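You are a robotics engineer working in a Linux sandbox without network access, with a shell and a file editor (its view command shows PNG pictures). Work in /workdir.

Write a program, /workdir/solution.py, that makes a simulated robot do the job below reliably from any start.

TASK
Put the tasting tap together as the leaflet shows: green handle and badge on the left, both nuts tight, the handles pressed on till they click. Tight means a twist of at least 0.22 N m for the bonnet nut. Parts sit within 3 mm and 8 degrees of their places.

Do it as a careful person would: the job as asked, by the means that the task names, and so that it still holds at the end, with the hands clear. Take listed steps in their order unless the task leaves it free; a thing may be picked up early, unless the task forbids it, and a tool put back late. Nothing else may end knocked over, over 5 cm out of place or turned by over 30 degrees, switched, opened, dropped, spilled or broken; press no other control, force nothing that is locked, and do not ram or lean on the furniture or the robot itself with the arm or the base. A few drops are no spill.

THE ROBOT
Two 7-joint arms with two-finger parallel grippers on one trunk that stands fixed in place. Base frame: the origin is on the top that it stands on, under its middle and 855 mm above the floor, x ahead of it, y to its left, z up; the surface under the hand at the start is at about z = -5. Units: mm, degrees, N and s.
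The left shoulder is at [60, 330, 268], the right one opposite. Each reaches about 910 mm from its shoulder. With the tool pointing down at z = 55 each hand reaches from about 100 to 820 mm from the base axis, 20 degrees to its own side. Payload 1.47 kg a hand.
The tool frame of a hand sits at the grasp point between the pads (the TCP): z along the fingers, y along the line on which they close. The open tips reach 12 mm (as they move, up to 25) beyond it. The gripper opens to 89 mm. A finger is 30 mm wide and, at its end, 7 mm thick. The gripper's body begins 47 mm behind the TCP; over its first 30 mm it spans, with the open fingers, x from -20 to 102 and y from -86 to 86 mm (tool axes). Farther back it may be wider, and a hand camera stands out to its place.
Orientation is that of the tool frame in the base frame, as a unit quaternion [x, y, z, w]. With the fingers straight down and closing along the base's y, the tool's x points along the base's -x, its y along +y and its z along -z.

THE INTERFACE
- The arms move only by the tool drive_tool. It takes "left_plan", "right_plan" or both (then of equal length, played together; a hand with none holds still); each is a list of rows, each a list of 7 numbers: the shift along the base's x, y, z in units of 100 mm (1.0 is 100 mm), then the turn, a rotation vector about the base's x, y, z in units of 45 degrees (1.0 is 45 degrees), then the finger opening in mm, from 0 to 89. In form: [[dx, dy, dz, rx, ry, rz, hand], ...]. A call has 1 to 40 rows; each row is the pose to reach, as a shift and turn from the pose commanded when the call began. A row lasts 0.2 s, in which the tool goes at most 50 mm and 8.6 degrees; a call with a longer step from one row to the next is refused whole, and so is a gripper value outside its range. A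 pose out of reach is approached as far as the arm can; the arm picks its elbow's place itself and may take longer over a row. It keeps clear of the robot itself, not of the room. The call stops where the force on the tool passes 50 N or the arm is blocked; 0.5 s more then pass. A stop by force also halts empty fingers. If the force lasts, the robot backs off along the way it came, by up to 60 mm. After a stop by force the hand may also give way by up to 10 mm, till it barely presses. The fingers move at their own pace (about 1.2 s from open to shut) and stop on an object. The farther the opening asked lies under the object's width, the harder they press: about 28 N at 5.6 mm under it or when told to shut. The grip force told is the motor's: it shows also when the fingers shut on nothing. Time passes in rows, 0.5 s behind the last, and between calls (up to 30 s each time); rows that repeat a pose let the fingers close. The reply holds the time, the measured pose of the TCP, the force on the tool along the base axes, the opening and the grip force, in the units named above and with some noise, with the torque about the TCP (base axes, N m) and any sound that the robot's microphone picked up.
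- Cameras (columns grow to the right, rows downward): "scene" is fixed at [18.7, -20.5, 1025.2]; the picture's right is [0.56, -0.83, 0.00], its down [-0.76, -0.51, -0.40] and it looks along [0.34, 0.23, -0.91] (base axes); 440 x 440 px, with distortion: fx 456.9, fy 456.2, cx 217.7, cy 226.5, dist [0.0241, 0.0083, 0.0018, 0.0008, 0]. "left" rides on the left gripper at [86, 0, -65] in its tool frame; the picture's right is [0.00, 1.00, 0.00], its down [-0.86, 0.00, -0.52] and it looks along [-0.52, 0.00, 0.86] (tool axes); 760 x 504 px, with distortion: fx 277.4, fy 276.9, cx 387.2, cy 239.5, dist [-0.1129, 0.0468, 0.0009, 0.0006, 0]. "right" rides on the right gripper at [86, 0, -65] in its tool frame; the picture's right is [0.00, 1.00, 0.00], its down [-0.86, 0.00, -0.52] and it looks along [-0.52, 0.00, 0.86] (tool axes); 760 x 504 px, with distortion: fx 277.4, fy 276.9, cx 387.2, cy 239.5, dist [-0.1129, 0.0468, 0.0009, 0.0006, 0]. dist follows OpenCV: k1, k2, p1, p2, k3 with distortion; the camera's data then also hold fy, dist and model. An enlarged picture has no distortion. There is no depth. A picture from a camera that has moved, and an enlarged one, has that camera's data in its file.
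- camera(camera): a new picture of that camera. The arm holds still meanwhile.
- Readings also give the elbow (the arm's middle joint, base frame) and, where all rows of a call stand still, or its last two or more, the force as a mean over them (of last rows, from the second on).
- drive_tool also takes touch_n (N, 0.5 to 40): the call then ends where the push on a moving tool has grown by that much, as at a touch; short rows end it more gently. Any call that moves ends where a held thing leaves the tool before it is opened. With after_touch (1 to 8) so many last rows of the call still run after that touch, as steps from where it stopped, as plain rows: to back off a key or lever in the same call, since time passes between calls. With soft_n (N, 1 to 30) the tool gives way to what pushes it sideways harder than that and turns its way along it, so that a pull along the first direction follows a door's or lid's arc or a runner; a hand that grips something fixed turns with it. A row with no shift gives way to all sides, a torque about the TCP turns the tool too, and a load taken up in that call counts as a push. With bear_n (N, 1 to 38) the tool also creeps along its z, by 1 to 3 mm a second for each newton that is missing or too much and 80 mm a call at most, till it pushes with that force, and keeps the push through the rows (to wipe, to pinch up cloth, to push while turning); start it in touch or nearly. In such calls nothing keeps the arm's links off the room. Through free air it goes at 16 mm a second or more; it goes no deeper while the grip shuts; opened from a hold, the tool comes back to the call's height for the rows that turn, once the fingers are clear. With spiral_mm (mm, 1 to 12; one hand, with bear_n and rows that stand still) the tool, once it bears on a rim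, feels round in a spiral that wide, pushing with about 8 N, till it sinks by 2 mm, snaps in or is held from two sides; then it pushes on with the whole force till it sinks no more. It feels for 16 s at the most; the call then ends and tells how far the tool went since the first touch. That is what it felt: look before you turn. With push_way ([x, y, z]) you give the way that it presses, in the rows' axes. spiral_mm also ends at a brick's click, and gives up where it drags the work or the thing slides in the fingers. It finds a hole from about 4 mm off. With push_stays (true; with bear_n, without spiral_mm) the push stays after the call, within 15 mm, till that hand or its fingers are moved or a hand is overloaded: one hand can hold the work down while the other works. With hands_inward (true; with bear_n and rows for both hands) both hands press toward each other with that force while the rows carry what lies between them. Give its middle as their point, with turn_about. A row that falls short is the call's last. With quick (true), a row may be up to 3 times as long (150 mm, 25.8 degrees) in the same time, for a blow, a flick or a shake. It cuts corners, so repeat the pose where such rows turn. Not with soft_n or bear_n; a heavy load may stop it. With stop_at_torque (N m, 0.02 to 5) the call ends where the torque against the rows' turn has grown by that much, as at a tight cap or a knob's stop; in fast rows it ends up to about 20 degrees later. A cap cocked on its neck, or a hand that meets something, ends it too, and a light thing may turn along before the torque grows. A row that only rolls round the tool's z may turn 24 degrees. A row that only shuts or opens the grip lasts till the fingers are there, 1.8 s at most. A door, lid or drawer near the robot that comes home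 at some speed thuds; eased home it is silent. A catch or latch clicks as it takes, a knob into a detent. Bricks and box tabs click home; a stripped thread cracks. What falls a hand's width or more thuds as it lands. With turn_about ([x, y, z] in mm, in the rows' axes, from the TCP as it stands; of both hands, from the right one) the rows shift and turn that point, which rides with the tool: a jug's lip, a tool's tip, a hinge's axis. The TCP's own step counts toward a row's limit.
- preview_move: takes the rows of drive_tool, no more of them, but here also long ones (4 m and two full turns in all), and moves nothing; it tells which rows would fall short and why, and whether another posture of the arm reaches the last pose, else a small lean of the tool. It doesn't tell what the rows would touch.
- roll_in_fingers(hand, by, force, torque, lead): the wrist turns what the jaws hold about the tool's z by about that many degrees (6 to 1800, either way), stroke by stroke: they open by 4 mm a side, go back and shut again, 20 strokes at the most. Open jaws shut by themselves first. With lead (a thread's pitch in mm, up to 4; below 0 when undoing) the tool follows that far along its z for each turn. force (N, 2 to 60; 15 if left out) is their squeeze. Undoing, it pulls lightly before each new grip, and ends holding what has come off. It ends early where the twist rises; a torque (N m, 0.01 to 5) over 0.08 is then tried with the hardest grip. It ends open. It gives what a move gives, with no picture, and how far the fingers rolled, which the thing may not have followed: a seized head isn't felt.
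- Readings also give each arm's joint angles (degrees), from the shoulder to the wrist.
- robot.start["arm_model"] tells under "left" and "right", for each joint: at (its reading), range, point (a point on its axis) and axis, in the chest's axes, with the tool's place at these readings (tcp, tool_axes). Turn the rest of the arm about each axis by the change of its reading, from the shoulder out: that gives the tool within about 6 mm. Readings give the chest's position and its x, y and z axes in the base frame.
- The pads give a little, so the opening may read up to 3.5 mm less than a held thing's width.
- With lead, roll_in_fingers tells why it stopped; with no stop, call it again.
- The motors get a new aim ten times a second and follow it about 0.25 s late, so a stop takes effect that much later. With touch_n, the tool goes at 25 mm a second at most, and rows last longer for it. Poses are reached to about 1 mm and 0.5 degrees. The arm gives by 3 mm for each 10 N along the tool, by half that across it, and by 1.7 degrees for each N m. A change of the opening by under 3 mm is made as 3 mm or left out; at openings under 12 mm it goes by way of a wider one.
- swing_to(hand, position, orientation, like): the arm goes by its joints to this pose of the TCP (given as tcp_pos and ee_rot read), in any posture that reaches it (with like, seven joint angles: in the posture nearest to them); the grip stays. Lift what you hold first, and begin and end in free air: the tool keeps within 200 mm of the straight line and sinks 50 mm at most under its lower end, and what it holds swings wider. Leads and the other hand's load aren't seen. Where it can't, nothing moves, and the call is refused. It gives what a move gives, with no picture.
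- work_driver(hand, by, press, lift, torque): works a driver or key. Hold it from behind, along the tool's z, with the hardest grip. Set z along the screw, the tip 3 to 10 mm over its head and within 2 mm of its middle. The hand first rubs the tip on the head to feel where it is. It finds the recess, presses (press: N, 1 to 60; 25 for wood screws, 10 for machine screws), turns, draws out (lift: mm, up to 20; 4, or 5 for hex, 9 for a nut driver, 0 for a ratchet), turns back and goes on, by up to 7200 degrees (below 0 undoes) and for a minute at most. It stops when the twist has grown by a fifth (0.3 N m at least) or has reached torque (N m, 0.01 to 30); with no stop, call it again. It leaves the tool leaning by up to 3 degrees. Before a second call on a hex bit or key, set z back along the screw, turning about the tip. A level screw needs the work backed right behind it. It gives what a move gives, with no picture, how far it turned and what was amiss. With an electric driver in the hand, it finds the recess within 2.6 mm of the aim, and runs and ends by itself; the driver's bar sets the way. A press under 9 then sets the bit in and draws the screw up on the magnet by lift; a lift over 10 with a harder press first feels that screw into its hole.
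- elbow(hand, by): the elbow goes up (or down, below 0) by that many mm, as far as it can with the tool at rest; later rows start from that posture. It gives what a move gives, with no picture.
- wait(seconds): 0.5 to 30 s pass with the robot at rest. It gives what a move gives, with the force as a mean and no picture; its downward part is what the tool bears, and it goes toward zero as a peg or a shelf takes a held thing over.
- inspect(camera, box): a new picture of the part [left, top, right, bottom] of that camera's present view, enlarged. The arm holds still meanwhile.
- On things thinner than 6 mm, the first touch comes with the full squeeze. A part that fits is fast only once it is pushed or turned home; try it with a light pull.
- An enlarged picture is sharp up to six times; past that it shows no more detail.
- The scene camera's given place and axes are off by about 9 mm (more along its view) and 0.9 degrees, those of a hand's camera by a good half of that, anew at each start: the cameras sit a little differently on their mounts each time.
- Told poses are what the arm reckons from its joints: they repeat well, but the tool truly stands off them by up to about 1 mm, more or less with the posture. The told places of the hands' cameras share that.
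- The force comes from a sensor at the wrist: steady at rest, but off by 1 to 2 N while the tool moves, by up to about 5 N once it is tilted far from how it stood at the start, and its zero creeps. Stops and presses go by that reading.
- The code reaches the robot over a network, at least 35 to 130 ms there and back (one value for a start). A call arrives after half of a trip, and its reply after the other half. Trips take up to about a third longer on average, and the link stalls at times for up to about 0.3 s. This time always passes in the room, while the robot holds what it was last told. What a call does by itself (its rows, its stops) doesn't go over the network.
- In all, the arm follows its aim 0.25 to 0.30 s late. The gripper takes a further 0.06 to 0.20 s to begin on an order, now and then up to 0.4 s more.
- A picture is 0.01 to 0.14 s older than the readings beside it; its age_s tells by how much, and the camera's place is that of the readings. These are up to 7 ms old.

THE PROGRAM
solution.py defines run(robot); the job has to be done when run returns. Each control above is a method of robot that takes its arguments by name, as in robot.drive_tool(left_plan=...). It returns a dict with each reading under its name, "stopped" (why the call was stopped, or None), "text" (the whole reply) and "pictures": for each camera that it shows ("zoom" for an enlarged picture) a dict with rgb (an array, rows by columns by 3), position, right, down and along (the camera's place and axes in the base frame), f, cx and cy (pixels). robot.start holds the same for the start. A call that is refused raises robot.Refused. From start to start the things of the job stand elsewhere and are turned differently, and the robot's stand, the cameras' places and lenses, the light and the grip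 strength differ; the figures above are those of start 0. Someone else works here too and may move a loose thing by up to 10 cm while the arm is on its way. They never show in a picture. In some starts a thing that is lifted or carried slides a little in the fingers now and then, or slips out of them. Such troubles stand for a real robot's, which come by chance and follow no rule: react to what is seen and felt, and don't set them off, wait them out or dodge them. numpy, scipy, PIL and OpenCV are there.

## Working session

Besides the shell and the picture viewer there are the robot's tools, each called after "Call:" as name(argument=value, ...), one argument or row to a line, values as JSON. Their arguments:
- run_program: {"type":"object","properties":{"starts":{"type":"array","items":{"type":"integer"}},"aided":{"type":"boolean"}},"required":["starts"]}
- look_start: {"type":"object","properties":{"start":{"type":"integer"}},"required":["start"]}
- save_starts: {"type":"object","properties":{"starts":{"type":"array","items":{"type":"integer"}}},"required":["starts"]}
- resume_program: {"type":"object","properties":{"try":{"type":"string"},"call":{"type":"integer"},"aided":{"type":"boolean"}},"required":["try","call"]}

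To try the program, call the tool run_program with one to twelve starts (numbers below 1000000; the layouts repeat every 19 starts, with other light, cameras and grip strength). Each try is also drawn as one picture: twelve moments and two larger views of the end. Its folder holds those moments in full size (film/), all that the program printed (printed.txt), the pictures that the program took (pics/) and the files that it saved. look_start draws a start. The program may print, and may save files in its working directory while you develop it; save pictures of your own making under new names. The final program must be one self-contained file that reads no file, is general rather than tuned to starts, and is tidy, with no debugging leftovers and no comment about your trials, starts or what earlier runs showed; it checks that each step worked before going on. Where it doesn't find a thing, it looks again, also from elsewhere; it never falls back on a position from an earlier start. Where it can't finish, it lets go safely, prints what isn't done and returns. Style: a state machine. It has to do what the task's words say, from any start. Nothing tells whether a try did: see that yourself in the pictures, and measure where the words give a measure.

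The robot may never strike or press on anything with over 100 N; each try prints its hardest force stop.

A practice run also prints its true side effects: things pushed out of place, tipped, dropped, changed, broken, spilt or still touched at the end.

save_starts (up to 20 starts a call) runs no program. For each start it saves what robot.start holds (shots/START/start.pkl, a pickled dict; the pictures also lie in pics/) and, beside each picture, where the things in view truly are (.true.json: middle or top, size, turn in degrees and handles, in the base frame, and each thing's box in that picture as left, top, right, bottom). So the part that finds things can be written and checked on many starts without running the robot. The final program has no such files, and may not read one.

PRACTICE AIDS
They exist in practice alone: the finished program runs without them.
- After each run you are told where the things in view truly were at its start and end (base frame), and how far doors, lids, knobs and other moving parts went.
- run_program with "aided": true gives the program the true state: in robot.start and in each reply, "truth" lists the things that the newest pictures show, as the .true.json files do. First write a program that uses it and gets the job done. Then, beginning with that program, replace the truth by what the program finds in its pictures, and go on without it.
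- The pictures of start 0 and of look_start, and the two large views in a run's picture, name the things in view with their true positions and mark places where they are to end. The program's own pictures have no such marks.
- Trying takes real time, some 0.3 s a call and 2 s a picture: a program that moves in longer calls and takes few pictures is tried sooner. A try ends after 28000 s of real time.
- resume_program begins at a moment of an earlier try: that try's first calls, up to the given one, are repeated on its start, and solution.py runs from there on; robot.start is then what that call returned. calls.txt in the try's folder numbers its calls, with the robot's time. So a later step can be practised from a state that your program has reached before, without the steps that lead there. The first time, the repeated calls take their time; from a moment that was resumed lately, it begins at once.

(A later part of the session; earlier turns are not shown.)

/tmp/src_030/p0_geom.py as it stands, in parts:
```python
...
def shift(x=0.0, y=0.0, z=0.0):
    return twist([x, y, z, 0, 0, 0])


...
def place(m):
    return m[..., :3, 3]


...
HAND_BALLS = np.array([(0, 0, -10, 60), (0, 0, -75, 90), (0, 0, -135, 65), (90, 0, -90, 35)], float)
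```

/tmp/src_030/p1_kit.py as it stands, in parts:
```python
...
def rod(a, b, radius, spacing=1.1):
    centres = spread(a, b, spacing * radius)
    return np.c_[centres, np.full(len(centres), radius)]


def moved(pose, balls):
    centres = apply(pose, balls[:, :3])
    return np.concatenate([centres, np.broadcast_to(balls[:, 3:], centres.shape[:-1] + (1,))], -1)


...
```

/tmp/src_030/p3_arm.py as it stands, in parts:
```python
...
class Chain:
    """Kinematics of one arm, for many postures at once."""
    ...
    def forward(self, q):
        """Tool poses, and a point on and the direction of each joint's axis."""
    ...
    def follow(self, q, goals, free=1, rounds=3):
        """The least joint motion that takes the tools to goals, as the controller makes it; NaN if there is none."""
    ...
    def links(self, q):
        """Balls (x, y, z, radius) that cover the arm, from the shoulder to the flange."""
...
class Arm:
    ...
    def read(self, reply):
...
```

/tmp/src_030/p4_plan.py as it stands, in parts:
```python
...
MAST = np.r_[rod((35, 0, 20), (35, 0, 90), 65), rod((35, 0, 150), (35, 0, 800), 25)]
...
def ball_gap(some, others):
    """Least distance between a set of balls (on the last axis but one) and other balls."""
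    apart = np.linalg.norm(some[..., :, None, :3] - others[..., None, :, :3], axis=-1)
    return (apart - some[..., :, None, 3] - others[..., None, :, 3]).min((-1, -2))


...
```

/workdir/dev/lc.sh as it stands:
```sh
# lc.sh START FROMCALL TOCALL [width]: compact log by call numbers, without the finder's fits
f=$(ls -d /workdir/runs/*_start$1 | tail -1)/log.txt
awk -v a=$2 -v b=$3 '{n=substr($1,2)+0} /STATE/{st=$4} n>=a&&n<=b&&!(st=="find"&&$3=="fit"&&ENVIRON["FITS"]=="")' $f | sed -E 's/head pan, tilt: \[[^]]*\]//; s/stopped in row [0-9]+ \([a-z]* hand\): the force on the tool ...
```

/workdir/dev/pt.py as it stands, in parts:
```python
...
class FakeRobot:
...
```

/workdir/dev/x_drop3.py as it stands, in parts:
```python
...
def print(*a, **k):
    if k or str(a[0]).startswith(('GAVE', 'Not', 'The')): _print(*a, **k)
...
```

Call:
run_program(
  starts=[237,232,220,221,224,228,230,235],
  aided=true,
)

```text
start 237: the program ran to its end; ended at 1778 s after 971 calls; force stops 0; side effects: none; picture: runs/030_start237/film.png
truly, at the start (base frame, mm): drip grid middle [451.0, 237.0, 20.0], turned -97.0 degrees; tap lever middle [358.0, 304.0, 42.0], turned -97.0 degrees; seal ring middle [274.0, 315.0, 20.0], turned -97.0 degrees; tap badge middle [390.0, -239.0, 37.0], turned -97.0 degrees; tap lever middle [347.0, 215.0, 42.0], turned -97.0 degrees; seal ring middle [263.0, 226.0, 20.0], turned -97.0 degrees; tap badge middle [400.0, -155.0, 37.0], turned -97.0 degrees; bonnet nut middle [207.0, -130.0, 15.0], turned -97.0 degrees; tap handle middle [326.0, -246.0, 17.0], turned 8.0 degrees; bonnet nut middle [197.0, -279.0, 15.0], turned -110.0 degrees; tap handle middle [313.0, -116.0, 17.0], turned 18.0 degrees; tap tower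 middle [333.0, 25.0, 107.0], turned -97.0 degrees; crown cap middle [399.0, -450.0, 269.0], turned -59.0 degrees; crown cap middle [301.0, -446.0, 269.0], turned -83.0 degrees; tap leaflet middle [609.0, 176.0, 129.0], turned -97.0 degrees; blue work board middle [328.0, 26.0, 13.0], turned -97.0 degrees
truly, at the end (base frame, mm): drip grid middle [278.0, 32.0, 32.0], turned -97.0 degrees; tap lever middle [311.0, 87.0, 202.0], turned -140.0 degrees; tap badge middle [396.0, 44.0, 227.0], turned -97.0 degrees; tap lever middle [271.0, -12.0, 34.0], turned -38.0 degrees; seal ring middle [263.0, 226.0, 20.0], turned -97.0 degrees; tap badge middle [358.0, -119.0, 15.0], turned 154.0 degrees; bonnet nut middle [311.0, 87.0, 203.0], turned -128.0 degrees; tap handle middle [327.0, -250.0, 16.0], turned -69.0 degrees; bonnet nut middle [197.0, -279.0, 15.0], turned -110.0 degrees; tap handle middle [307.0, -93.0, 17.0], turned 102.0 degrees; crown cap middle [301.0, -446.0, 269.0], turned -83.0 degrees; crown cap middle [399.0, -450.0, 269.0], turned -59.0 degrees; ring pull middle [184.0, -482.0, 160.0], turned to -0.0 degrees (shut 0.0, open 85.0); beer bottle middle [301.0, -446.0, 133.0], turned -83.0 degrees; beer bottle middle [399.0, -450.0, 133.0], turned -59.0 degrees; tap leaflet middle [609.0, 176.0, 129.0], turned -97.0 degrees
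truly, parts that move: right curtain slides from 0 (shut) to 806 (open) mm: 644.6 at the start, 644.6 to 644.6 on the way, 644.6 at the end; ring pull turns from 0 (shut) to 85 (open) degrees: -0 at the start, -0 to -0 on the way, -0 at the end
GAVE UP right lever
GAVE UP white badge
Not done: green handle

start 232: the program ran to its end; ended at 2335 s after 1220 calls; force stops 0; side effects: none; picture: runs/030_start232/film.png
truly, at the start (base frame, mm): drip grid middle [471.0, 302.0, 15.0], turned -87.0 degrees; tap lever middle [368.0, 352.0, 37.0], turned -87.0 degrees; seal ring middle [283.0, 348.0, 15.0], turned -87.0 degrees; tap badge middle [495.0, -177.0, 32.0], turned -87.0 degrees; tap lever middle [372.0, 262.0, 37.0], turned -87.0 degrees; seal ring middle [288.0, 258.0, 15.0], turned -87.0 degrees; tap badge middle [491.0, -92.0, 32.0], turned -87.0 degrees; bonnet nut middle [296.0, -102.0, 10.0], turned -87.0 degrees; tap handle middle [396.0, -182.0, 42.0], turned -87.0 degrees; bonnet nut middle [365.0, -274.0, 8.0], turned -164.0 degrees; tap handle middle [391.0, -97.0, 42.0], turned -87.0 degrees; crown cap middle [445.0, -396.0, 264.0], turned -73.0 degrees; tap tower middle [392.0, 73.0, 102.0], turned -87.0 degrees; crown cap middle [542.0, -383.0, 264.0], turned -49.0 degrees; tap leaflet middle [654.0, 227.0, 123.0], turned -86.0 degrees; blue work board middle [387.0, 73.0, 8.0], turned -87.0 degrees
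truly, at the end (base frame, mm): drip grid middle [336.0, 69.0, 27.0], turned -87.0 degrees; tap lever middle [359.0, 129.0, 197.0], turned -132.0 degrees; tap badge middle [451.0, 103.0, 222.0], turned 93.0 degrees; tap lever middle [365.0, 14.0, 197.0], turned -42.0 degrees; tap badge middle [525.0, 78.0, 21.0], turned -55.0 degrees; bonnet nut middle [359.0, 129.0, 198.0], turned -31.0 degrees; tap handle middle [395.0, -182.0, 42.0], turned -87.0 degrees; bonnet nut middle [365.0, 14.0, 198.0], turned -72.0 degrees; tap handle middle [391.0, -97.0, 42.0], turned -87.0 degrees; crown cap middle [445.0, -396.0, 264.0], turned -73.0 degrees; crown cap middle [542.0, -383.0, 264.0], turned -49.0 degrees; crown cap middle [480.0, -528.0, 264.0], turned -95.0 degrees; crown cap middle [572.0, -502.0, 264.0], turned -109.0 degrees; crown cap middle [651.0, -448.0, 264.0], turned -75.0 degrees; ring pull middle [336.0, -453.0, 154.0], turned to -0.0 degrees (shut 0.0, open 85.0); beer bottle middle [445.0, -396.0, 128.0], turned -73.0 degrees
truly, parts that move: right curtain slides from 0 (shut) to 806 (open) mm: 644.6 at the start, 644.6 to 644.6 on the way, 644.6 at the end; ring pull turns from 0 (shut) to 85 (open) degrees: -0 at the start, -0 to -0 on the way, -0 at the end
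GAVE UP white badge
Not done: green handle, white handle

start 220: the program ran to its end; ended at 1300 s after 725 calls; force stops 0; side effects: none; picture: runs/030_start220/film.png
truly, at the start (base frame, mm): drip grid middle [442.0, 321.0, 17.0], turned -83.0 degrees; tap lever middle [336.0, 364.0, 40.0], turned -83.0 degrees; seal ring middle [252.0, 354.0, 17.0], turned -83.0 degrees; tap badge middle [499.0, -156.0, 34.0], turned -83.0 degrees; tap lever middle [347.0, 274.0, 40.0], turned -83.0 degrees; seal ring middle [263.0, 264.0, 17.0], turned -83.0 degrees; tap badge middle [489.0, -71.0, 34.0], turned -83.0 degrees; bonnet nut middle [295.0, -94.0, 12.0], turned -83.0 degrees; tap handle middle [480.0, -262.0, 10.0], turned -23.0 degrees; bonnet nut middle [382.0, -224.0, 12.0], turned -40.0 degrees; tap handle middle [390.0, -83.0, 44.0], turned -83.0 degrees; crown cap middle [464.0, -377.0, 266.0], turned -69.0 degrees; crown cap middle [560.0, -358.0, 266.0], turned -45.0 degrees; tap tower middle [379.0, 87.0, 104.0], turned -83.0 degrees; tap leaflet middle [622.0, 285.0, 126.0], turned -85.0 degrees; beer bottle middle [464.0, -377.0, 131.0], turned -69.0 degrees
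truly, at the end (base frame, mm): drip grid middle [324.0, 80.0, 29.0], turned 97.0 degrees; tap lever middle [343.0, 141.0, 200.0], turned -143.0 degrees; tap badge middle [490.0, 73.0, 16.0], turned -81.0 degrees; tap lever middle [356.0, 26.0, 200.0], turned 11.0 degrees; tap badge middle [504.0, -71.0, 40.0], turned -83.0 degrees; bonnet nut middle [343.0, 141.0, 200.0], turned -112.0 degrees; tap handle middle [480.0, -262.0, 10.0], turned -23.0 degrees; bonnet nut middle [357.0, 26.0, 200.0], turned 24.0 degrees; tap handle middle [390.0, -83.0, 44.0], turned -83.0 degrees; tap tower middle [379.0, 87.0, 104.0], turned -83.0 degrees; blue work board middle [375.0, 86.0, 11.0], turned -83.0 degrees; beer bottle middle [560.0, -358.0, 131.0], turned -45.0 degrees; beer bottle middle [464.0, -377.0, 131.0], turned -69.0 degrees; ring pull middle [358.0, -442.0, 157.0], turned to -0.0 degrees (shut 0.0, open 85.0); beer bottle middle [673.0, -415.0, 131.0], turned -71.0 degrees; tap leaflet middle [622.0, 285.0, 126.0], turned -85.0 degrees
truly, parts that move: right curtain slides from 0 (shut) to 806 (open) mm: 644.6 at the start, 644.6 to 644.6 on the way, 644.6 at the end; ring pull turns from 0 (shut) to 85 (open) degrees: -0 at the start, -0 to -0 on the way, -0 at the end
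GAVE UP green badge

start 221: the program ran to its end; ended at 2398 s after 1271 calls; force stops 0; side effects: none; picture: runs/030_start221/film.png
truly, at the start (base frame, mm): drip grid middle [456.0, 252.0, 23.0], turned -97.0 degrees; tap lever middle [364.0, 319.0, 46.0], turned -97.0 degrees; seal ring middle [279.0, 330.0, 23.0], turned -97.0 degrees; tap badge middle [397.0, -224.0, 40.0], turned -97.0 degrees; tap lever middle [353.0, 230.0, 46.0], turned -97.0 degrees; seal ring middle [268.0, 240.0, 23.0], turned -97.0 degrees; tap badge middle [408.0, -140.0, 40.0], turned -97.0 degrees; bonnet nut middle [214.0, -116.0, 18.0], turned -97.0 degrees; tap handle middle [298.0, -212.0, 50.0], turned -97.0 degrees; bonnet nut middle [263.0, -304.0, 15.0], turned 61.0 degrees; tap handle middle [308.0, -127.0, 50.0], turned -97.0 degrees; tap tower middle [339.0, 40.0, 110.0], turned -97.0 degrees; crown cap middle [408.0, -435.0, 272.0], turned -59.0 degrees; crown cap middle [310.0, -431.0, 272.0], turned -83.0 degrees; blue work board middle [334.0, 41.0, 17.0], turned -97.0 degrees; beer bottle middle [408.0, -435.0, 136.0], turned -59.0 degrees
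truly, at the end (base frame, mm): drip grid middle [285.0, 47.0, 35.0], turned -97.0 degrees; tap lever middle [317.0, 102.0, 206.0], turned -143.0 degrees; tap badge middle [435.0, -173.0, 12.0], turned 150.0 degrees; tap lever middle [302.0, -14.0, 206.0], turned -53.0 degrees; tap badge middle [429.0, -109.0, 12.0], turned 89.0 degrees; bonnet nut middle [317.0, 101.0, 206.0], turned -36.0 degrees; tap handle middle [298.0, -212.0, 50.0], turned -97.0 degrees; bonnet nut middle [302.0, -14.0, 206.0], turned -27.0 degrees; tap handle middle [308.0, -127.0, 50.0], turned -97.0 degrees; crown cap middle [310.0, -431.0, 272.0], turned -83.0 degrees; crown cap middle [408.0, -435.0, 272.0], turned -59.0 degrees; crown cap middle [321.0, -568.0, 272.0], turned -105.0 degrees; crown cap middle [416.0, -557.0, 272.0], turned -119.0 degrees; crown cap middle [504.0, -518.0, 272.0], turned -85.0 degrees; ring pull middle [192.0, -468.0, 163.0], turned to -0.0 degrees (shut 0.0, open 85.0); beer bottle middle [310.0, -431.0, 136.0], turned -83.0 degrees
truly, parts that move: right curtain slides from 0 (shut) to 806 (open) mm: 644.6 at the start, 644.6 to 644.6 on the way, 644.6 at the end; ring pull turns from 0 (shut) to 85 (open) degrees: -0 at the start, -0 to -0 on the way, -0 at the end
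GAVE UP green badge
GAVE UP white badge
Not done: green handle, white handle

start 224: the program ran to its end; ended at 1567 s after 865 calls; force stops 0; side effects: none; picture: runs/030_start224/film.png
truly, at the start (base frame, mm): drip grid middle [397.0, 325.0, 20.0], turned -85.0 degrees; tap lever middle [293.0, 370.0, 43.0], turned -85.0 degrees; seal ring middle [208.0, 362.0, 20.0], turned -85.0 degrees; tap badge middle [443.0, -153.0, 37.0], turned -85.0 degrees; tap lever middle [301.0, 281.0, 43.0], turned -85.0 degrees; seal ring middle [217.0, 273.0, 20.0], turned -85.0 degrees; tap badge middle [435.0, -68.0, 37.0], turned -85.0 degrees; bonnet nut middle [280.0, -64.0, 15.0], turned 151.0 degrees; tap handle middle [431.0, -312.0, 8.0], turned 102.0 degrees; bonnet nut middle [278.0, -226.0, 15.0], turned -69.0 degrees; tap handle middle [349.0, -64.0, 17.0], turned -74.0 degrees; tap tower middle [329.0, 93.0, 107.0], turned -85.0 degrees; tap leaflet middle [584.0, 304.0, 129.0], turned -84.0 degrees; crown cap middle [499.0, -356.0, 270.0], turned -47.0 degrees; crown cap middle [402.0, -373.0, 270.0], turned -71.0 degrees; blue work board middle [324.0, 92.0, 14.0], turned -85.0 degrees
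truly, at the end (base frame, mm): drip grid middle [273.0, 87.0, 32.0], turned 95.0 degrees; tap lever middle [294.0, 147.0, 203.0], turned -145.0 degrees; seal ring middle [208.0, 362.0, 20.0], turned -85.0 degrees; tap badge middle [675.0, -373.0, 0.0], turned 31.0 degrees; tap lever middle [261.0, 263.0, 11.0], turned -88.0 degrees; tap badge middle [462.0, -65.0, 27.0], turned -85.0 degrees; bonnet nut middle [294.0, 147.0, 203.0], turned 133.0 degrees; tap handle middle [431.0, -312.0, 8.0], turned 102.0 degrees; bonnet nut middle [278.0, -226.0, 15.0], turned -69.0 degrees; tap handle middle [353.0, -63.0, 17.0], turned 3.0 degrees; tap tower middle [329.0, 92.0, 107.0], turned -85.0 degrees; blue work board middle [324.0, 92.0, 14.0], turned -85.0 degrees; crown cap middle [499.0, -356.0, 270.0], turned -47.0 degrees; beer bottle middle [499.0, -356.0, 134.0], turned -47.0 degrees; beer bottle middle [402.0, -373.0, 134.0], turned -71.0 degrees; ring pull middle [295.0, -435.0, 160.0], turned to -0.0 degrees (shut 0.0, open 85.0)
truly, parts that move: ring pull turns from 0 (shut) to 85 (open) degrees: -0 at the start, -0 to -0 on the way, -0 at the end; right curtain slides from 0 (shut) to 806 (open) mm: 644.6 at the start, 644.6 to 644.6 on the way, 644.6 at the end
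GAVE UP right lever
GAVE UP green badge

start 228: the program ran to its end; ended at 2056 s after 1098 calls; force stops 1, the hardest at 50 N; side effects: none; picture: runs/030_start228/film.png
truly, at the start (base frame, mm): drip grid middle [430.0, 403.0, 19.0], turned -86.0 degrees; tap lever middle [326.0, 452.0, 42.0], turned -86.0 degrees; seal ring middle [242.0, 446.0, 19.0], turned -86.0 degrees; tap badge middle [460.0, -76.0, 36.0], turned -86.0 degrees; tap lever middle [332.0, 362.0, 42.0], turned -86.0 degrees; seal ring middle [247.0, 356.0, 19.0], turned -86.0 degrees; tap badge middle [455.0, 9.0, 36.0], turned -86.0 degrees; bonnet nut middle [301.0, -11.0, 14.0], turned -118.0 degrees; tap handle middle [360.0, -82.0, 46.0], turned -86.0 degrees; bonnet nut middle [287.0, -103.0, 14.0], turned -176.0 degrees; tap handle middle [355.0, 2.0, 46.0], turned -86.0 degrees; tap tower middle [354.0, 173.0, 106.0], turned -86.0 degrees; crown cap middle [413.0, -295.0, 268.0], turned -72.0 degrees; crown cap middle [510.0, -281.0, 268.0], turned -48.0 degrees; blue work board middle [349.0, 172.0, 13.0], turned -86.0 degrees; tap leaflet middle [597.0, 374.0, 128.0], turned -86.0 degrees
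truly, at the end (base frame, mm): drip grid middle [299.0, 169.0, 31.0], turned -86.0 degrees; tap lever middle [320.0, 229.0, 202.0], turned -144.0 degrees; tap badge middle [348.0, 37.0, 8.0], turned 72.0 degrees; tap lever middle [462.0, 321.0, 10.0], turned 47.0 degrees; seal ring middle [247.0, 356.0, 19.0], turned -86.0 degrees; tap badge middle [279.0, -70.0, 8.0], turned 95.0 degrees; bonnet nut middle [321.0, 229.0, 202.0], turned -58.0 degrees; tap handle middle [360.0, -82.0, 46.0], turned -86.0 degrees; bonnet nut middle [282.0, -125.0, 14.0], turned -176.0 degrees; tap handle middle [355.0, 2.0, 46.0], turned -83.0 degrees; crown cap middle [413.0, -295.0, 268.0], turned -72.0 degrees; crown cap middle [510.0, -281.0, 268.0], turned -48.0 degrees; crown cap middle [450.0, -428.0, 268.0], turned -94.0 degrees; crown cap middle [540.0, -400.0, 268.0], turned -108.0 degrees; crown cap middle [620.0, -345.0, 268.0], turned -74.0 degrees; ring pull middle [304.0, -354.0, 159.0], turned to -0.0 degrees (shut 0.0, open 85.0)
truly, parts that move: right curtain slides from 0 (shut) to 806 (open) mm: 644.6 at the start, 644.6 to 644.6 on the way, 644.6 at the end; ring pull turns from 0 (shut) to 85 (open) degrees: -0 at the start, -0 to -0 on the way, -0 at the end
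GAVE UP right lever
GAVE UP green badge
GAVE UP white badge
Not done: green handle

start 230: the program ran to its end; ended at 1874 s after 1008 calls; force stops 1, the hardest at 50 N; side effects: curtains redge was changed; picture: runs/030_start230/film.png
truly, at the start (base frame, mm): drip grid middle [432.0, 264.0, 15.0], turned -89.0 degrees; tap lever middle [332.0, 318.0, 37.0], turned -89.0 degrees; seal ring middle [247.0, 317.0, 15.0], turned -89.0 degrees; tap badge middle [437.0, -216.0, 32.0], turned -89.0 degrees; tap lever middle [333.0, 228.0, 37.0], turned -89.0 degrees; seal ring middle [248.0, 227.0, 15.0], turned -89.0 degrees; tap badge middle [436.0, -131.0, 32.0], turned -89.0 degrees; bonnet nut middle [271.0, -111.0, 10.0], turned 122.0 degrees; tap handle middle [379.0, -207.0, 11.0], turned 34.0 degrees; bonnet nut middle [266.0, -314.0, 6.0], turned -176.0 degrees; tap handle middle [372.0, -119.0, 11.0], turned -23.0 degrees; tap tower middle [345.0, 38.0, 102.0], turned -89.0 degrees; tap leaflet middle [597.0, 226.0, 123.0], turned -89.0 degrees; crown cap middle [378.0, -432.0, 264.0], turned -75.0 degrees; crown cap middle [476.0, -423.0, 264.0], turned -51.0 degrees; blue work board middle [340.0, 38.0, 8.0], turned -89.0 degrees
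truly, at the end (base frame, mm): drip grid middle [289.0, 38.0, 27.0], turned -89.0 degrees; tap lever middle [314.0, 96.0, 197.0], turned -149.0 degrees; tap badge middle [38.0, -483.0, 10.0], turned -161.0 degrees; tap lever middle [316.0, -20.0, 197.0], turned 143.0 degrees; tap badge middle [483.0, -3.0, 18.0], turned 41.0 degrees; bonnet nut middle [314.0, 96.0, 197.0], turned 108.0 degrees; tap handle middle [379.0, -207.0, 11.0], turned 34.0 degrees; bonnet nut middle [315.0, -20.0, 197.0], turned -55.0 degrees; tap handle middle [370.0, -117.0, 11.0], turned -17.0 degrees; crown cap middle [378.0, -432.0, 264.0], turned -75.0 degrees; crown cap middle [476.0, -423.0, 264.0], turned -51.0 degrees; crown cap middle [408.0, -566.0, 264.0], turned -97.0 degrees; crown cap middle [500.0, -543.0, 264.0], turned -111.0 degrees; crown cap middle [582.0, -492.0, 264.0], turned -77.0 degrees; beer bottle middle [378.0, -432.0, 128.0], turned -75.0 degrees; beer bottle middle [476.0, -423.0, 128.0], turned -51.0 degrees
truly, parts that move: right curtain slides from 0 (shut) to 806 (open) mm: 644.6 at the start, 644.6 to 663.1 on the way, 663.1 at the end; ring pull turns from 0 (shut) to 85 (open) degrees: -0 at the start, -0 to -0 on the way, -0 at the end
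GAVE UP green badge
GAVE UP white badge
Not done: green handle, white handle

start 235: the program ran to its end; ended at 380 s after 145 calls; force stops 0; side effects: pressed on rack left frame with the arm or base; picture: runs/030_start235/film.png
truly, at the start (base frame, mm): drip grid middle [381.0, 452.0, 14.0], turned -81.0 degrees; tap lever middle [273.0, 490.0, 37.0], turned -81.0 degrees; seal ring middle [190.0, 476.0, 14.0], turned -81.0 degrees; tap badge middle [459.0, -22.0, 31.0], turned -81.0 degrees; tap lever middle [288.0, 401.0, 37.0], turned -81.0 degrees; seal ring middle [204.0, 387.0, 14.0], turned -81.0 degrees; tap badge middle [445.0, 62.0, 31.0], turned -81.0 degrees; bonnet nut middle [273.0, 60.0, 9.0], turned 39.0 degrees; tap handle middle [357.0, -61.0, 11.0], turned 62.0 degrees; bonnet nut middle [295.0, -94.0, 9.0], turned -84.0 degrees; tap handle middle [365.0, 72.0, 11.0], turned -167.0 degrees; crown cap middle [570.0, -336.0, 264.0], turned -103.0 degrees; crown cap middle [482.0, -373.0, 264.0], turned -89.0 degrees; crown cap middle [644.0, -274.0, 264.0], turned -69.0 degrees; crown cap middle [528.0, -221.0, 264.0], turned -43.0 degrees; crown cap middle [433.0, -245.0, 264.0], turned -67.0 degrees
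truly, at the end (base frame, mm): drip grid middle [58.0, 174.0, 5.0], turned -93.0 degrees; tap lever middle [273.0, 490.0, 37.0], turned -81.0 degrees; seal ring middle [190.0, 476.0, 14.0], turned -81.0 degrees; tap badge middle [459.0, -22.0, 31.0], turned -81.0 degrees; tap lever middle [288.0, 401.0, 37.0], turned -81.0 degrees; seal ring middle [204.0, 387.0, 14.0], turned -81.0 degrees; tap badge middle [445.0, 62.0, 31.0], turned -81.0 degrees; bonnet nut middle [273.0, 60.0, 9.0], turned 39.0 degrees; tap handle middle [357.0, -61.0, 11.0], turned 62.0 degrees; bonnet nut middle [295.0, -94.0, 9.0], turned -84.0 degrees; tap handle middle [365.0, 72.0, 11.0], turned -167.0 degrees; crown cap middle [433.0, -245.0, 264.0], turned -67.0 degrees; crown cap middle [482.0, -373.0, 264.0], turned -89.0 degrees; ring pull middle [330.0, -314.0, 154.0], turned to -0.0 degrees (shut 0.0, open 85.0); beer bottle middle [433.0, -245.0, 128.0], turned -67.0 degrees; beer bottle middle [528.0, -221.0, 128.0], turned -43.0 degrees
truly, parts that move: right curtain slides from 0 (shut) to 806 (open) mm: 644.6 at the start, 644.6 to 644.6 on the way, 644.6 at the end; ring pull turns from 0 (shut) to 85 (open) degrees: -0 at the start, -0 to -0 on the way, -0 at the end
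GAVE UP drip grid
GAVE UP left lever
GAVE UP right lever
GAVE UP green badge
GAVE UP white badge
The tap is assembled.
```

```bash
cd /workdir; cat dev/drops.py; python dev/drops.py 237 232 220 221 224 228 230 235 | cut -c1-330
```

```text
# drops.py STARTS: per step the drop, the best finder fit after it and the troubles
import sys,re,glob,itertools
AB={'is out of reach':'reach',"isn't found":'nofind',"isn't on its seat":'noseat','no longer':'gone','in the way':'block','missed':'miss',"doesn't go in":'noin',"can't be put":'noput','no place':'noplace',"isn't seen in":'unseen','stopped on':'STOP','met something':'met',"come along":'slip','no way':'noway','finds a way':'noway'}
for s in sys.argv[1:]:
    L=open(sorted(glob.glob(f'/workdir/runs/*_start{s}'))[-1]+'/log.txt').read().split('\n'); cur=None; rec=[]
    for l in L:
        m=re.match(r'\[(\d+) \d+s\] STATE (\w+) (.*)',l)
        if m:
            st=m[2]
            if cur is None or cur['name']!=m[3]: cur=dict(name=m[3],drop='',fit=(0,''),tr=[],res='ok',n=m[1],nf=0); rec.append(cur)
            if st in ('set_down','drag','take_over'): cur['tr'].append({'s':'SD','d':'DRAG@'+m[1],'t':'HO@'+m[1]}[st[0]])
            if st=='find' and cur['drop']: cur['nf']+=1
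        elif ' DROP ' in l:
            cur=dict(name=cur['name'],drop='',fit=(0,''),tr=[],res='ok',n=0,nf=0); rec.append(cur); cur['drop']=re.sub(r'\.\d','',l[l.index('('):].split(' ')[0])+')'; cur['n']=l[1:].split()[0]
        elif 'GAVEUP' in l: cur['res']='FAIL'
        elif 'TROUBLE' in l and 'dropped' not in l: cur['tr'].append(next((v for k,v in AB.items() if k in l),l[-40:]))
        elif ' seen ' in l and cur['nf']==1 and st=='find':
            sh=l.split()[3]; k=cur['name'].split()
            if sh.lower() in (k[-1],k[-1]+'_'+k[0]) and not re.search(r'tilt 0\.[0-3]@',l) :
                sc=float(l.split()[-1][1:])
                if sc>cur['fit'][0]: cur['fit']=(sc,l[1:].split()[0]+re.sub(r'\.\d','',l[l.index('('):l.index(' x@')]).replace('tilt ','t')+')')
    for r in rec:
        if r['name'] and (r['tr'] or r['res']!='ok'): print(s,r['n'],r['name'].replace('bonnet ','').replace('seal ',''),r['res'],r['drop'],'->',r['fit'][1],r['fit'][0],' '.join(k+(str(n) if (n:=len(list(g)))>1 else '') for k,g in itertools.groupby(t for t in r['tr'] if t!='noseat')))
    print(s,'clean:',[r['name'].split()[-1] for r in rec if r['drop'] and not r['tr'] and r['res']=='ok'])
237 96 drip grid ok (70,198,155) -> 118(70,198,1 t0@116) 0.79 
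237 186 right lever ok  ->  0 DRAG@212 DRAG@232 DRAG@253
237 288 right lever FAIL (-32,-61,254) -> 312(-88,91,24 t94@-2) 0.62 gone4
237 572 green badge ok (89,-248,59) -> 596(85,-251,19 t75@1) 0.86 
237 620 green badge ok (92,-256,38) -> 659(92,-238,7 t65@-171) 0.69 DRAG@663 SD
237 743 green badge ok (93,-247,32) -> 768(141,-249,31 t103@-105) 0.8 SD
237 866 white badge FAIL (88,-170,33) -> 892(5,-135,6 t69@9) 0.71 DRAG@897 miss
237 clean: []
232 91 drip grid ok (-3,73,232) -> 114(-88,184,11 t7@-24) 0.77 
232 203 right lever ok (-12,137,181) -> 229(-13,137,0 t0@31) 0.73 STOP DRAG@284 gone
232 452 left ring ok  ->  0 noin2
232 636 green badge ok (87,-254,54) -> 657(72,-260,27 t109@0) 0.62 SD
232 726 green badge ok (82,-139,219) -> 750(15,-135,5 t90@-46) 0.71 
232 777 green badge ok (93,-252,89) -> 799(128,-239,8 t79@-128) 0.72 DRAG@805 DRAG@827 SD miss
232 947 white badge ok  ->  0 SD
232 1016 white badge ok (74,-183,75) -> 1041(69,-217,14 t84@80) 0.75 SD
232 1094 white badge FAIL (59,-35,291) -> 1119(147,19,36 t112@-123) 0.87 DRAG@1120 reach DRAG@1129 reach DRAG@1138 reach DRAG@1147 reach DRAG@1164 DRAG@1191 reach DRAG@1208
232 clean: []
220 92 drip grid ok (-57,9,296) -> 114(-302,83,-8 t0@169) 0.81 
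220 204 right lever ok (-17,89,182) -> 228(-1,100,7 t89@75) 0.68 
220 440 green badge FAIL (67,-25,233) -> 463(73,-36,29 t111@7) 0.65 DRAG@468 reach DRAG@481 reach DRAG@493 reach DRAG@505 reach DRAG@536 reach DRAG@567 DRAG@632 reach
220 661 white badge ok (92,-164,29) ->  0 
220 clean: ['badge', 'badge']
221 93 drip grid ok (83,225,65) -> 116(82,224,1 t0@144) 0.85 
221 207 right lever ok (-16,45,250) -> 231(-13,86,18 t88@179) 0.67 DRAG@231 STOP gone
221 616 green badge ok (93,-249,66) -> 639(96,-237,19 t101@178) 0.66 SD
221 746 green badge ok (81,-133,176) -> 786(58,-272,10 t85@98) 0.63 SD
221 854 green badge FAIL (91,-258,84) -> 878(135,-232,9 t90@-113) 0.69 DRAG@882 reach DRAG@893 reach DRAG@907 reach DRAG@921 reach DRAG@957 DRAG@1011 DRAG@1054
221 1095 white badge FAIL (85,-173,89) -> 1119(76,-135,4 t88@5) 0.69 DRAG@1120 DRAG@1152 DRAG@1183 DRAG@1209 DRAG@1232 DRAG@1258
221 clean: []
224 92 drip grid ok (27,124,204) -> 119(22,225,52 t150@112) 0.69 HO@146
224 234 right lever FAIL (-11,158,196) -> 257(-15,162,6 t90@154) 0.74 DRAG@257 DRAG@273 DRAG@289 DRAG@305 DRAG@323 block DRAG@363
224 467 green badge ok (85,-256,44) -> 488(83,-267,20 t103@13) 0.7 gone SD
224 568 green badge FAIL (79,-100,190) -> 622(267,-516,-5 t89@46) 0.65 DRAG@626 reach DRAG@676 DRAG@736 reach DRAG@759 DRAG@817
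224 clean: ['badge']
228 96 drip grid ok (85,223,69) -> 119(86,222,1 t0@123) 0.89 
228 212 right lever FAIL (-27,15,229) -> 248(-13,-87,18 t87@-179) 0.74 DRAG@248 miss
228 454 green badge ok (96,-253,54) ->  0 gone
228 540 green badge FAIL (91,-248,63) -> 582(78,-502,-1 t60@118) 0.61 DRAG@590 reach DRAG@633 reach DRAG@676 DRAG@696 DRAG@743 DRAG@791 DRAG@839
228 876 white badge ok (92,-171,79) -> 901(88,-178,21 t101@-170) 0.8 SD
228 950 white badge ok (84,-172,41) -> 973(57,-177,19 t89@7) 0.7 
228 994 white badge FAIL (87,-174,85) -> 1019(93,-184,20 t102@160) 0.78 gone SD noput SD
228 clean: ['badge']
230 92 drip grid ok (-37,22,243) -> 116(-187,23,31 t137@-21) 0.71 DRAG@122 DRAG@140 DRAG@158 STOP HO@208 SD
230 347 right lever ok (-19,143,181) ->  0 
230 568 green badge FAIL (92,-260,63) -> 632(92,-261,14 t77@179) 0.6 SD noplace SD noplace SD noplace SD noplace SD noplace SD noplace SD noplace SD noplace
230 701 white badge FAIL (77,-82,254) -> 762(131,-23,9 t66@-95) 0.81 DRAG@762 gone
230 clean: []
235 0 drip grid FAIL  ->  0 STOP2 SD noplace SD noplace SD noplace SD noplace SD noplace SD noplace SD noplace SD noplace
235 108 left lever FAIL  ->  0 noway9
235 117 right lever FAIL  ->  0 noway9
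235 126 green badge FAIL  ->  0 noway9
235 135 white badge FAIL  ->  0 noway9
235 clean: []
```

```bash
cd /workdir && Q=1 sh dev/lc.sh 235 76 108 210 | head -60
```

```text
[76] seen LEVER (-10.5,280.4,-0.0 t0.0@176 x@0) H s0.83
[77] seen LEVER (-10.3,190.7,-0.0 t0.0@142 x@0) H s0.70
[77] cpu 6
[77] approach drip grid
[78] drive l (20.2,250.4,400.2 t0.2@85 x@90) q [-29 -35 0 120 0 95 70] w 28.3 
[79] drive l (19.9,250.3,460.6 t0.1@130 x@90) q [-29 -31 0 107 0 104 70] w 28.3 
[80] swing l (68.0,227.0,469.8 t6.7@175 x@-180) q [-42 -29 11 105 9 98 159] w 28.3 dq 0 
[81] drive l (67.3,226.4,109.1 t6.5@173 x@180) q [-40 -22 19 161 17 35 154] w 28.3 
[81] grasp drip grid
[83] seen GRID (89.0,225.8,0.2 t0.2@6 x@-0) R s0.78
[84] drive l (68.1,225.2,73.7 t5.7@178 x@180) q [-41 -14 22 162 15 26 156] w 28.3 T 
[86] seen GRID (88.8,226.0,0.2 t0.2@-23 x@0) R s0.78
[87] drive l (67.9,225.9,39.0 t5.7@178 x@180) q [-43 -6 23 163 12 17 158] w 28.3 T 
[88] drive l (67.9,225.9,39.1 t6.0@-178 x@180) q [-43 -6 23 164 12 16 158] w 7.9 
[89] drive l (67.9,225.8,39.1 t6.0@-178 x@180) q [-43 -6 23 164 12 16 158] w 7.9 
[90] drive l (68.2,225.3,74.1 t6.0@-178 x@180) q [-41 -15 22 163 15 26 156] w 7.9 
[91] drive l (67.5,226.0,108.6 t6.0@-178 x@180) q [-40 -22 20 161 15 35 156] w 7.9 
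[91] cpu 9
[91] carry drip grid
[93] fit GRID (89.7,225.5,69.4 t0.5@-12 x@-0) [1. -0.1 -0.8] e0.70 c1.00 s0.70
[93] fit GRID (89.7,225.5,69.4 t0.5@-12 x@-0) [0.9 -0.1 -0.8] e0.70 c1.00 s0.70
[94] drive l (68.1,225.9,258.9 t6.0@-178 x@180) q [-41 -37 16 145 12 66 156] w 7.9 
[95] swing l (-122.0,0.1,281.6 t6.5@-178 x@-180) q [2 -72 25 152 22 92 -157] w 7.9 dq 5 
[96] drive l (-118.7,5.5,277.3 t7.5@-169 x@-178) q [66 -64 -10 154 -17 89 -107] w 7.9 the left forearm leant on something, up to 383 N | hardest press of base, trunk or arm so far: 378 N | stops so far: 1 | sto
[96] TROUBLE carry drip grid Trouble('the left arm stopped on its way (stopped in row 1 (left hand): the arm was blocked (forearm on something outside))')
[96] recover drip grid
[97] drive l (-118.6,5.6,292.2 t7.5@-169 x@-178) q [66 -63 -10 151 -16 91 -108] w 7.9 hardest press of base, trunk or arm so far: 378 N | stops so far: 1
[98] drive l (-118.8,5.8,353.2 t7.5@-169 x@-178) q [67 -59 -8 139 -15 98 -109] w 7.9 hardest press of base, trunk or arm so far: 378 N | stops so far: 1
[98] carry drip grid
[100] fit GRID (-95.7,7.2,313.0 t1.5@-132 x@2) [0.1 -0.1 -0.3] e0.71 c1.00 s0.71
[100] fit GRID (-95.7,7.2,313.0 t1.5@-132 x@2) [0.1 -0.1 -0.3] e0.71 c1.00 s0.71
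[100] REFUSED swing_to it found no way there; nothing
[101] drive l (-119.0,5.6,442.8 t7.5@-169 x@-178) q [67 -50 -7 120 -13 109 -111] w 7.9 hardest press of base, trunk or arm so far: 378 N | stops so far: 1
[102] swing l (-121.3,-0.1,461.7 t6.3@179 x@-180) q [-4 -55 18 116 14 111 -157] w 7.9 dq 5 hardest press of base, trunk or arm so far: 378 N | stops so far: 1
[103] drive l (-121.6,-0.3,440.8 t6.3@-176 x@-180) q [107 -58 -20 118 -25 118 -86] w 7.9 the left upper arm leant on something, up to 63 N | hardest press of base, trunk or arm so far: 378 N | stops so far: 2 |
[103] TROUBLE carry drip grid Trouble('the left arm stopped on its way (stopped in row 3 (left hand): the arm was blocked (upper arm on something outside))')
[103] recover drip grid
[103] carry drip grid
[105] fit GRID (-99.4,-0.1,400.7 t0.5@-60 x@0) [0. -0.1 -0.1] e0.74 c0.98 s0.74
[105] fit GRID (-99.4,-0.1,400.6 t0.5@-58 x@0) [0. -0.1 -0.2] e0.74 c0.98 s0.74
[105] set_down drip grid
[105] TROUBLE set_down drip grid Trouble('there is no place to put the drip grid down')
[105] cpu 5
[105] recover drip grid
[105] set_down drip grid
[105] TROUBLE set_down drip grid Trouble('there is no place to put the drip grid down')
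[105] cpu 5
[105] recover drip grid
[105] carry drip grid
[106] fit GRID (-99.5,-0.1,400.7 t0.5@-60 x@0) [-0. -0. 0.] e0.73 c0.97 s0.73
[106] fit GRID (-99.4,-0.2,400.7 t0.5@-61 x@0) [-0. -0. -0.] e0.73 c0.97 s0.73
[106] set_down drip grid
[106] TROUBLE set_down drip grid Trouble('there is no place to put the drip grid down')
[106] cpu 5
[106] recover drip grid
[106] carry drip grid
[107] fit GRID (-99.4,-0.2,400.7 t0.5@-61 x@0) [0. -0. -0.1] e0.74 c0.97 s0.74
[107] fit GRID (-99.5,-0.1,400.7 t0.5@-60 x@0) [0. -0. -0.] e0.73 c0.97 s0.73
[107] set_down drip grid
[107] TROUBLE set_down drip grid Trouble('there is no place to put the drip grid down')
```

```bash
cd /workdir; cat > /tmp/t.py <<'EOF'
import sys; __name__='x'
exec(open('/workdir/dev/pt.py').read())
r=FakeRobot(7); c=Chain(r.start,'left'); print(r.start['arm_model']['left']['range'], c.points.round())
def sg(q):
    L=c.links(q[None]); hand=np.concatenate([L[:,-5:],moved(c.forward(q[None])[0],HAND_BALLS*[1,1,1,.7])],1); col=rod(c.points[0]*[1,1,0],c.points[0],45)
    return np.round([ball_gap(hand,col)[0],ball_gap(hand,L[:,:4])[0],ball_gap(np.r_[hand[0],L[0,3:]],MAST),np.linalg.norm(L[0,11,:2]-L[0,2,:2])])
for q in ([2,-72,25,152,22,92,-157],[-4,-55,18,116,14,111,-157]):
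    q=np.array([q],float); m=c.forward(q)[0][0]
    while m[2,3]>70:
        print(place(m).round(),q[0].round(),sg(q[0])); m=shift(z=-30)@m; q=c.follow(q,m)
EOF
python /tmp/t.py; grep -h "swing l\|drive l" runs/022_start45/log.txt | sed -n '/^\[9[0-9] /p;/^\[10[0-9] /p' | cut -c1-130; cat runs/030_start235/calls.txt | sed -n '95,98p' | cut -c1-600
```

```text
[[-175.0, 175.0], [-116.0, 118.0], [-175.0, 175.0], [-3.0, 181.0], [-175.0, 175.0], [-95.0, 178.0], [-175.0, 175.0]] [[ 60. 330. 268.]
 [ 60. 330. 268.]
 [  8. 258. 547.]
 [ 50. 287. 562.]
 [330. 483. 643.]
 [330. 483. 643.]
 [391. 528. 546.]]
[208. 194. 281.] [   2.  -72.   25.  152.   22.   92. -157.] [106.  93.  93. 130.]
[208. 194. 251.] [   3.  -74.   27.  157.   24.   89. -157.] [ 96.  83.  93. 130.]
[208. 194. 221.] [   5.  -75.   30.  162.   27.   85. -157.] [ 90.  77.  93. 130.]
[208. 194. 191.] [   7.  -76.   33.  167.   30.   82. -156.] [ 88.  75.  93. 130.]
[208. 194. 161.] [   9.  -76.   37.  171.   34.   77. -156.] [ 83.  70.  94. 129.]
[208. 194. 131.] [  11.  -74.   42.  175.   39.   72. -155.] [ 63.  50.  95. 128.]
[208. 194. 101.] [  14.  -70.   48.  179.   45.   66. -155.] [ 46.  33.  95. 128.]
[208. 194.  71.] [  15.  -63.   55.  181.   53.   57. -155.] [ 34.  21.  95. 128.]
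[209. 198. 459.] [  -4.  -55.   18.  116.   14.  111. -157.] [196. 183.  95. 129.]
[209. 198. 429.] [  -3.  -59.   19.  123.   15.  108. -157.] [175. 162.  94. 129.]
[209. 198. 399.] [  -3.  -62.   19.  129.   16.  104. -158.] [157. 144.  94. 129.]
[209. 198. 369.] [  -2.  -65.   20.  135.   17.  101. -158.] [140. 127.  94. 129.]
[209. 198. 339.] [  -1.  -68.   22.  141.   18.   98. -158.] [127. 114.  94. 130.]
[209. 198. 309.] [  -0.  -70.   23.  147.   20.   95. -158.] [118. 105.  94. 130.]
[209. 198. 279.] [   1.  -73.   25.  152.   22.   92. -158.] [104.  91.  94. 129.]
[209. 198. 249.] [   2.  -75.   27.  158.   24.   89. -158.] [ 94.  81.  94. 129.]
[209. 198. 219.] [   4.  -76.   30.  163.   27.   86. -157.] [ 88.  75.  94. 129.]
[209. 198. 189.] [   6.  -77.   34.  167.   31.   82. -157.] [ 86.  73.  95. 128.]
[209. 198. 159.] [   8.  -77.   38.  172.   35.   78. -156.] [ 81.  68.  95. 128.]
[209. 198. 129.] [  11.  -75.   43.  176.   40.   72. -156.] [ 60.  47.  96. 127.]
[209. 198.  99.] [  13.  -71.   49.  179.   46.   66. -155.] [ 43.  30.  97. 127.]
[90 137s]     drive l (64.5,226.6,39.0 tilt 0.1@-5 x@-179) q [-42  -5  21 159   4  26 165] F [ 0.  -0.3  0.3] w 7.9   
[91 138s]     drive l (64.9,226.7,73.8 tilt 0.1@-5 x@-179) q [-41 -12  20 158   8  34 162] F [-0.2 -0.1 -0.2] w 7.9   
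[92 139s]     drive l (65.2,226.7,109.4 tilt 0.1@-5 x@-179) q [-40 -19  19 156   9  42 161] F [-0.2 -0.1 -0.1] w 7.9   
[95 143s]     drive l (64.9,227.3,259.4 tilt 0.1@86 x@-179) q [-40 -32  15 139   8  72 160] F [-0.1 -0.4 -0.1] w 7.9   
[96 150s]     swing l (-122.7,0.4,281.4 tilt 0.3@-157 x@-180) q [  10  -63   19  150   17   92 -152] F [-0.2 -0.3 -0.1] w 7.9  dq 
[97 151s]     drive l (-122.5,1.2,130.7 tilt 0.2@176 x@-180) q [  16  -63   30  174   29   68 -152] F [-0.3 -0.5  0.1] w 7.9   
[100 154s]     drive l (-123.4,0.0,130.8 tilt 0.3@-157 x@-180) q [  16  -63   30  174   29   68 -152] F [-0.2 -0.5 -0.1] w 7.9 {'t
[101 157s]     drive l (-79.6,0.5,101.0 tilt 0.4@142 x@180) q [   9  -46   31  173   28   52 -158] F [-0.5 -0.5 -0.2] w 7.9 {'touc
[102 163s]     drive l (-79.0,0.4,50.8 tilt 0.4@142 x@180) q [   8  -32   36  176   32   36 -159] F [ 0.8 -0.8  0.8] w 7.9 {'touch
[103 165s]     drive l (-79.0,0.4,50.8 tilt 0.4@142 x@180) q [   8  -32   36  176   32   36 -159] F [-0.4 -0.5  0.4] w 22.0   
[104 166s]     drive l (-79.4,0.4,101.3 tilt 0.5@162 x@180) q [   9  -46   30  173   28   52 -158] F [ 0.  -0.5  0.4] w 22.0   
[105 168s]     drive l (-124.0,0.3,131.4 tilt 0.5@162 x@180) q [  17  -63   29  174   28   68 -152] F [-0.2 -0.4  0.3] w 22.0   
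[108 171s]     drive l (-123.7,0.9,221.5 tilt 0.5@131 x@180) q [  12  -66   22  160   20   84 -152] F [-0.4 -0.5  0.2] w 22.0   
[109 176s]     swing l (19.9,250.4,400.0 tilt 0.3@67 x@90) q [-29 -35   0 119   0  96  70] F [-0.3 -0.5  0.2] w 22.0  dq 0 
95 153.1 s swing_to
96 156.2 s drive_tool
97 157.3 s drive_tool
98 158.4 s drive_tool
```

View /workdir/runs/030_start235/film.png

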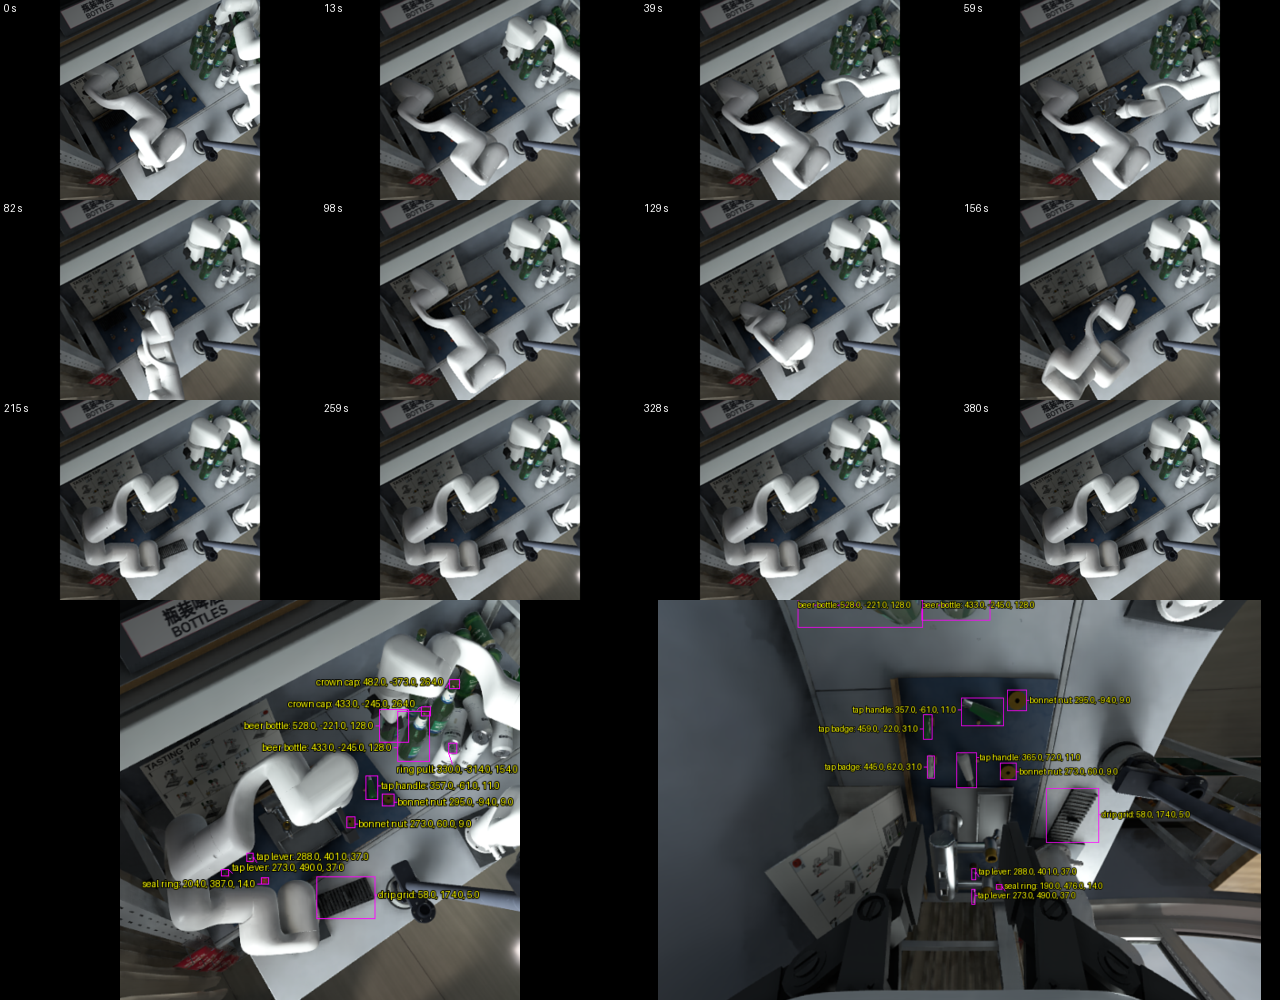

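```bash
cd /workdir && cat > solution.py <<'EOF'
def run(robot):
    print(robot.start['left_joint angles'], robot.start['left_tcp_pos'], robot.start['left_elbow'], list(robot.start))
    for n in (1, 3, 4, 5, 6, 7, 8):
        o = robot.preview_move(left_plan=[[0, 0, -0.3 * (k + 1), 0, 0, 0, 0] for k in range(n)])
        print(n, {k: v for k, v in o.items() if k != 'pictures'})
EOF
```

```text
(no output)
```

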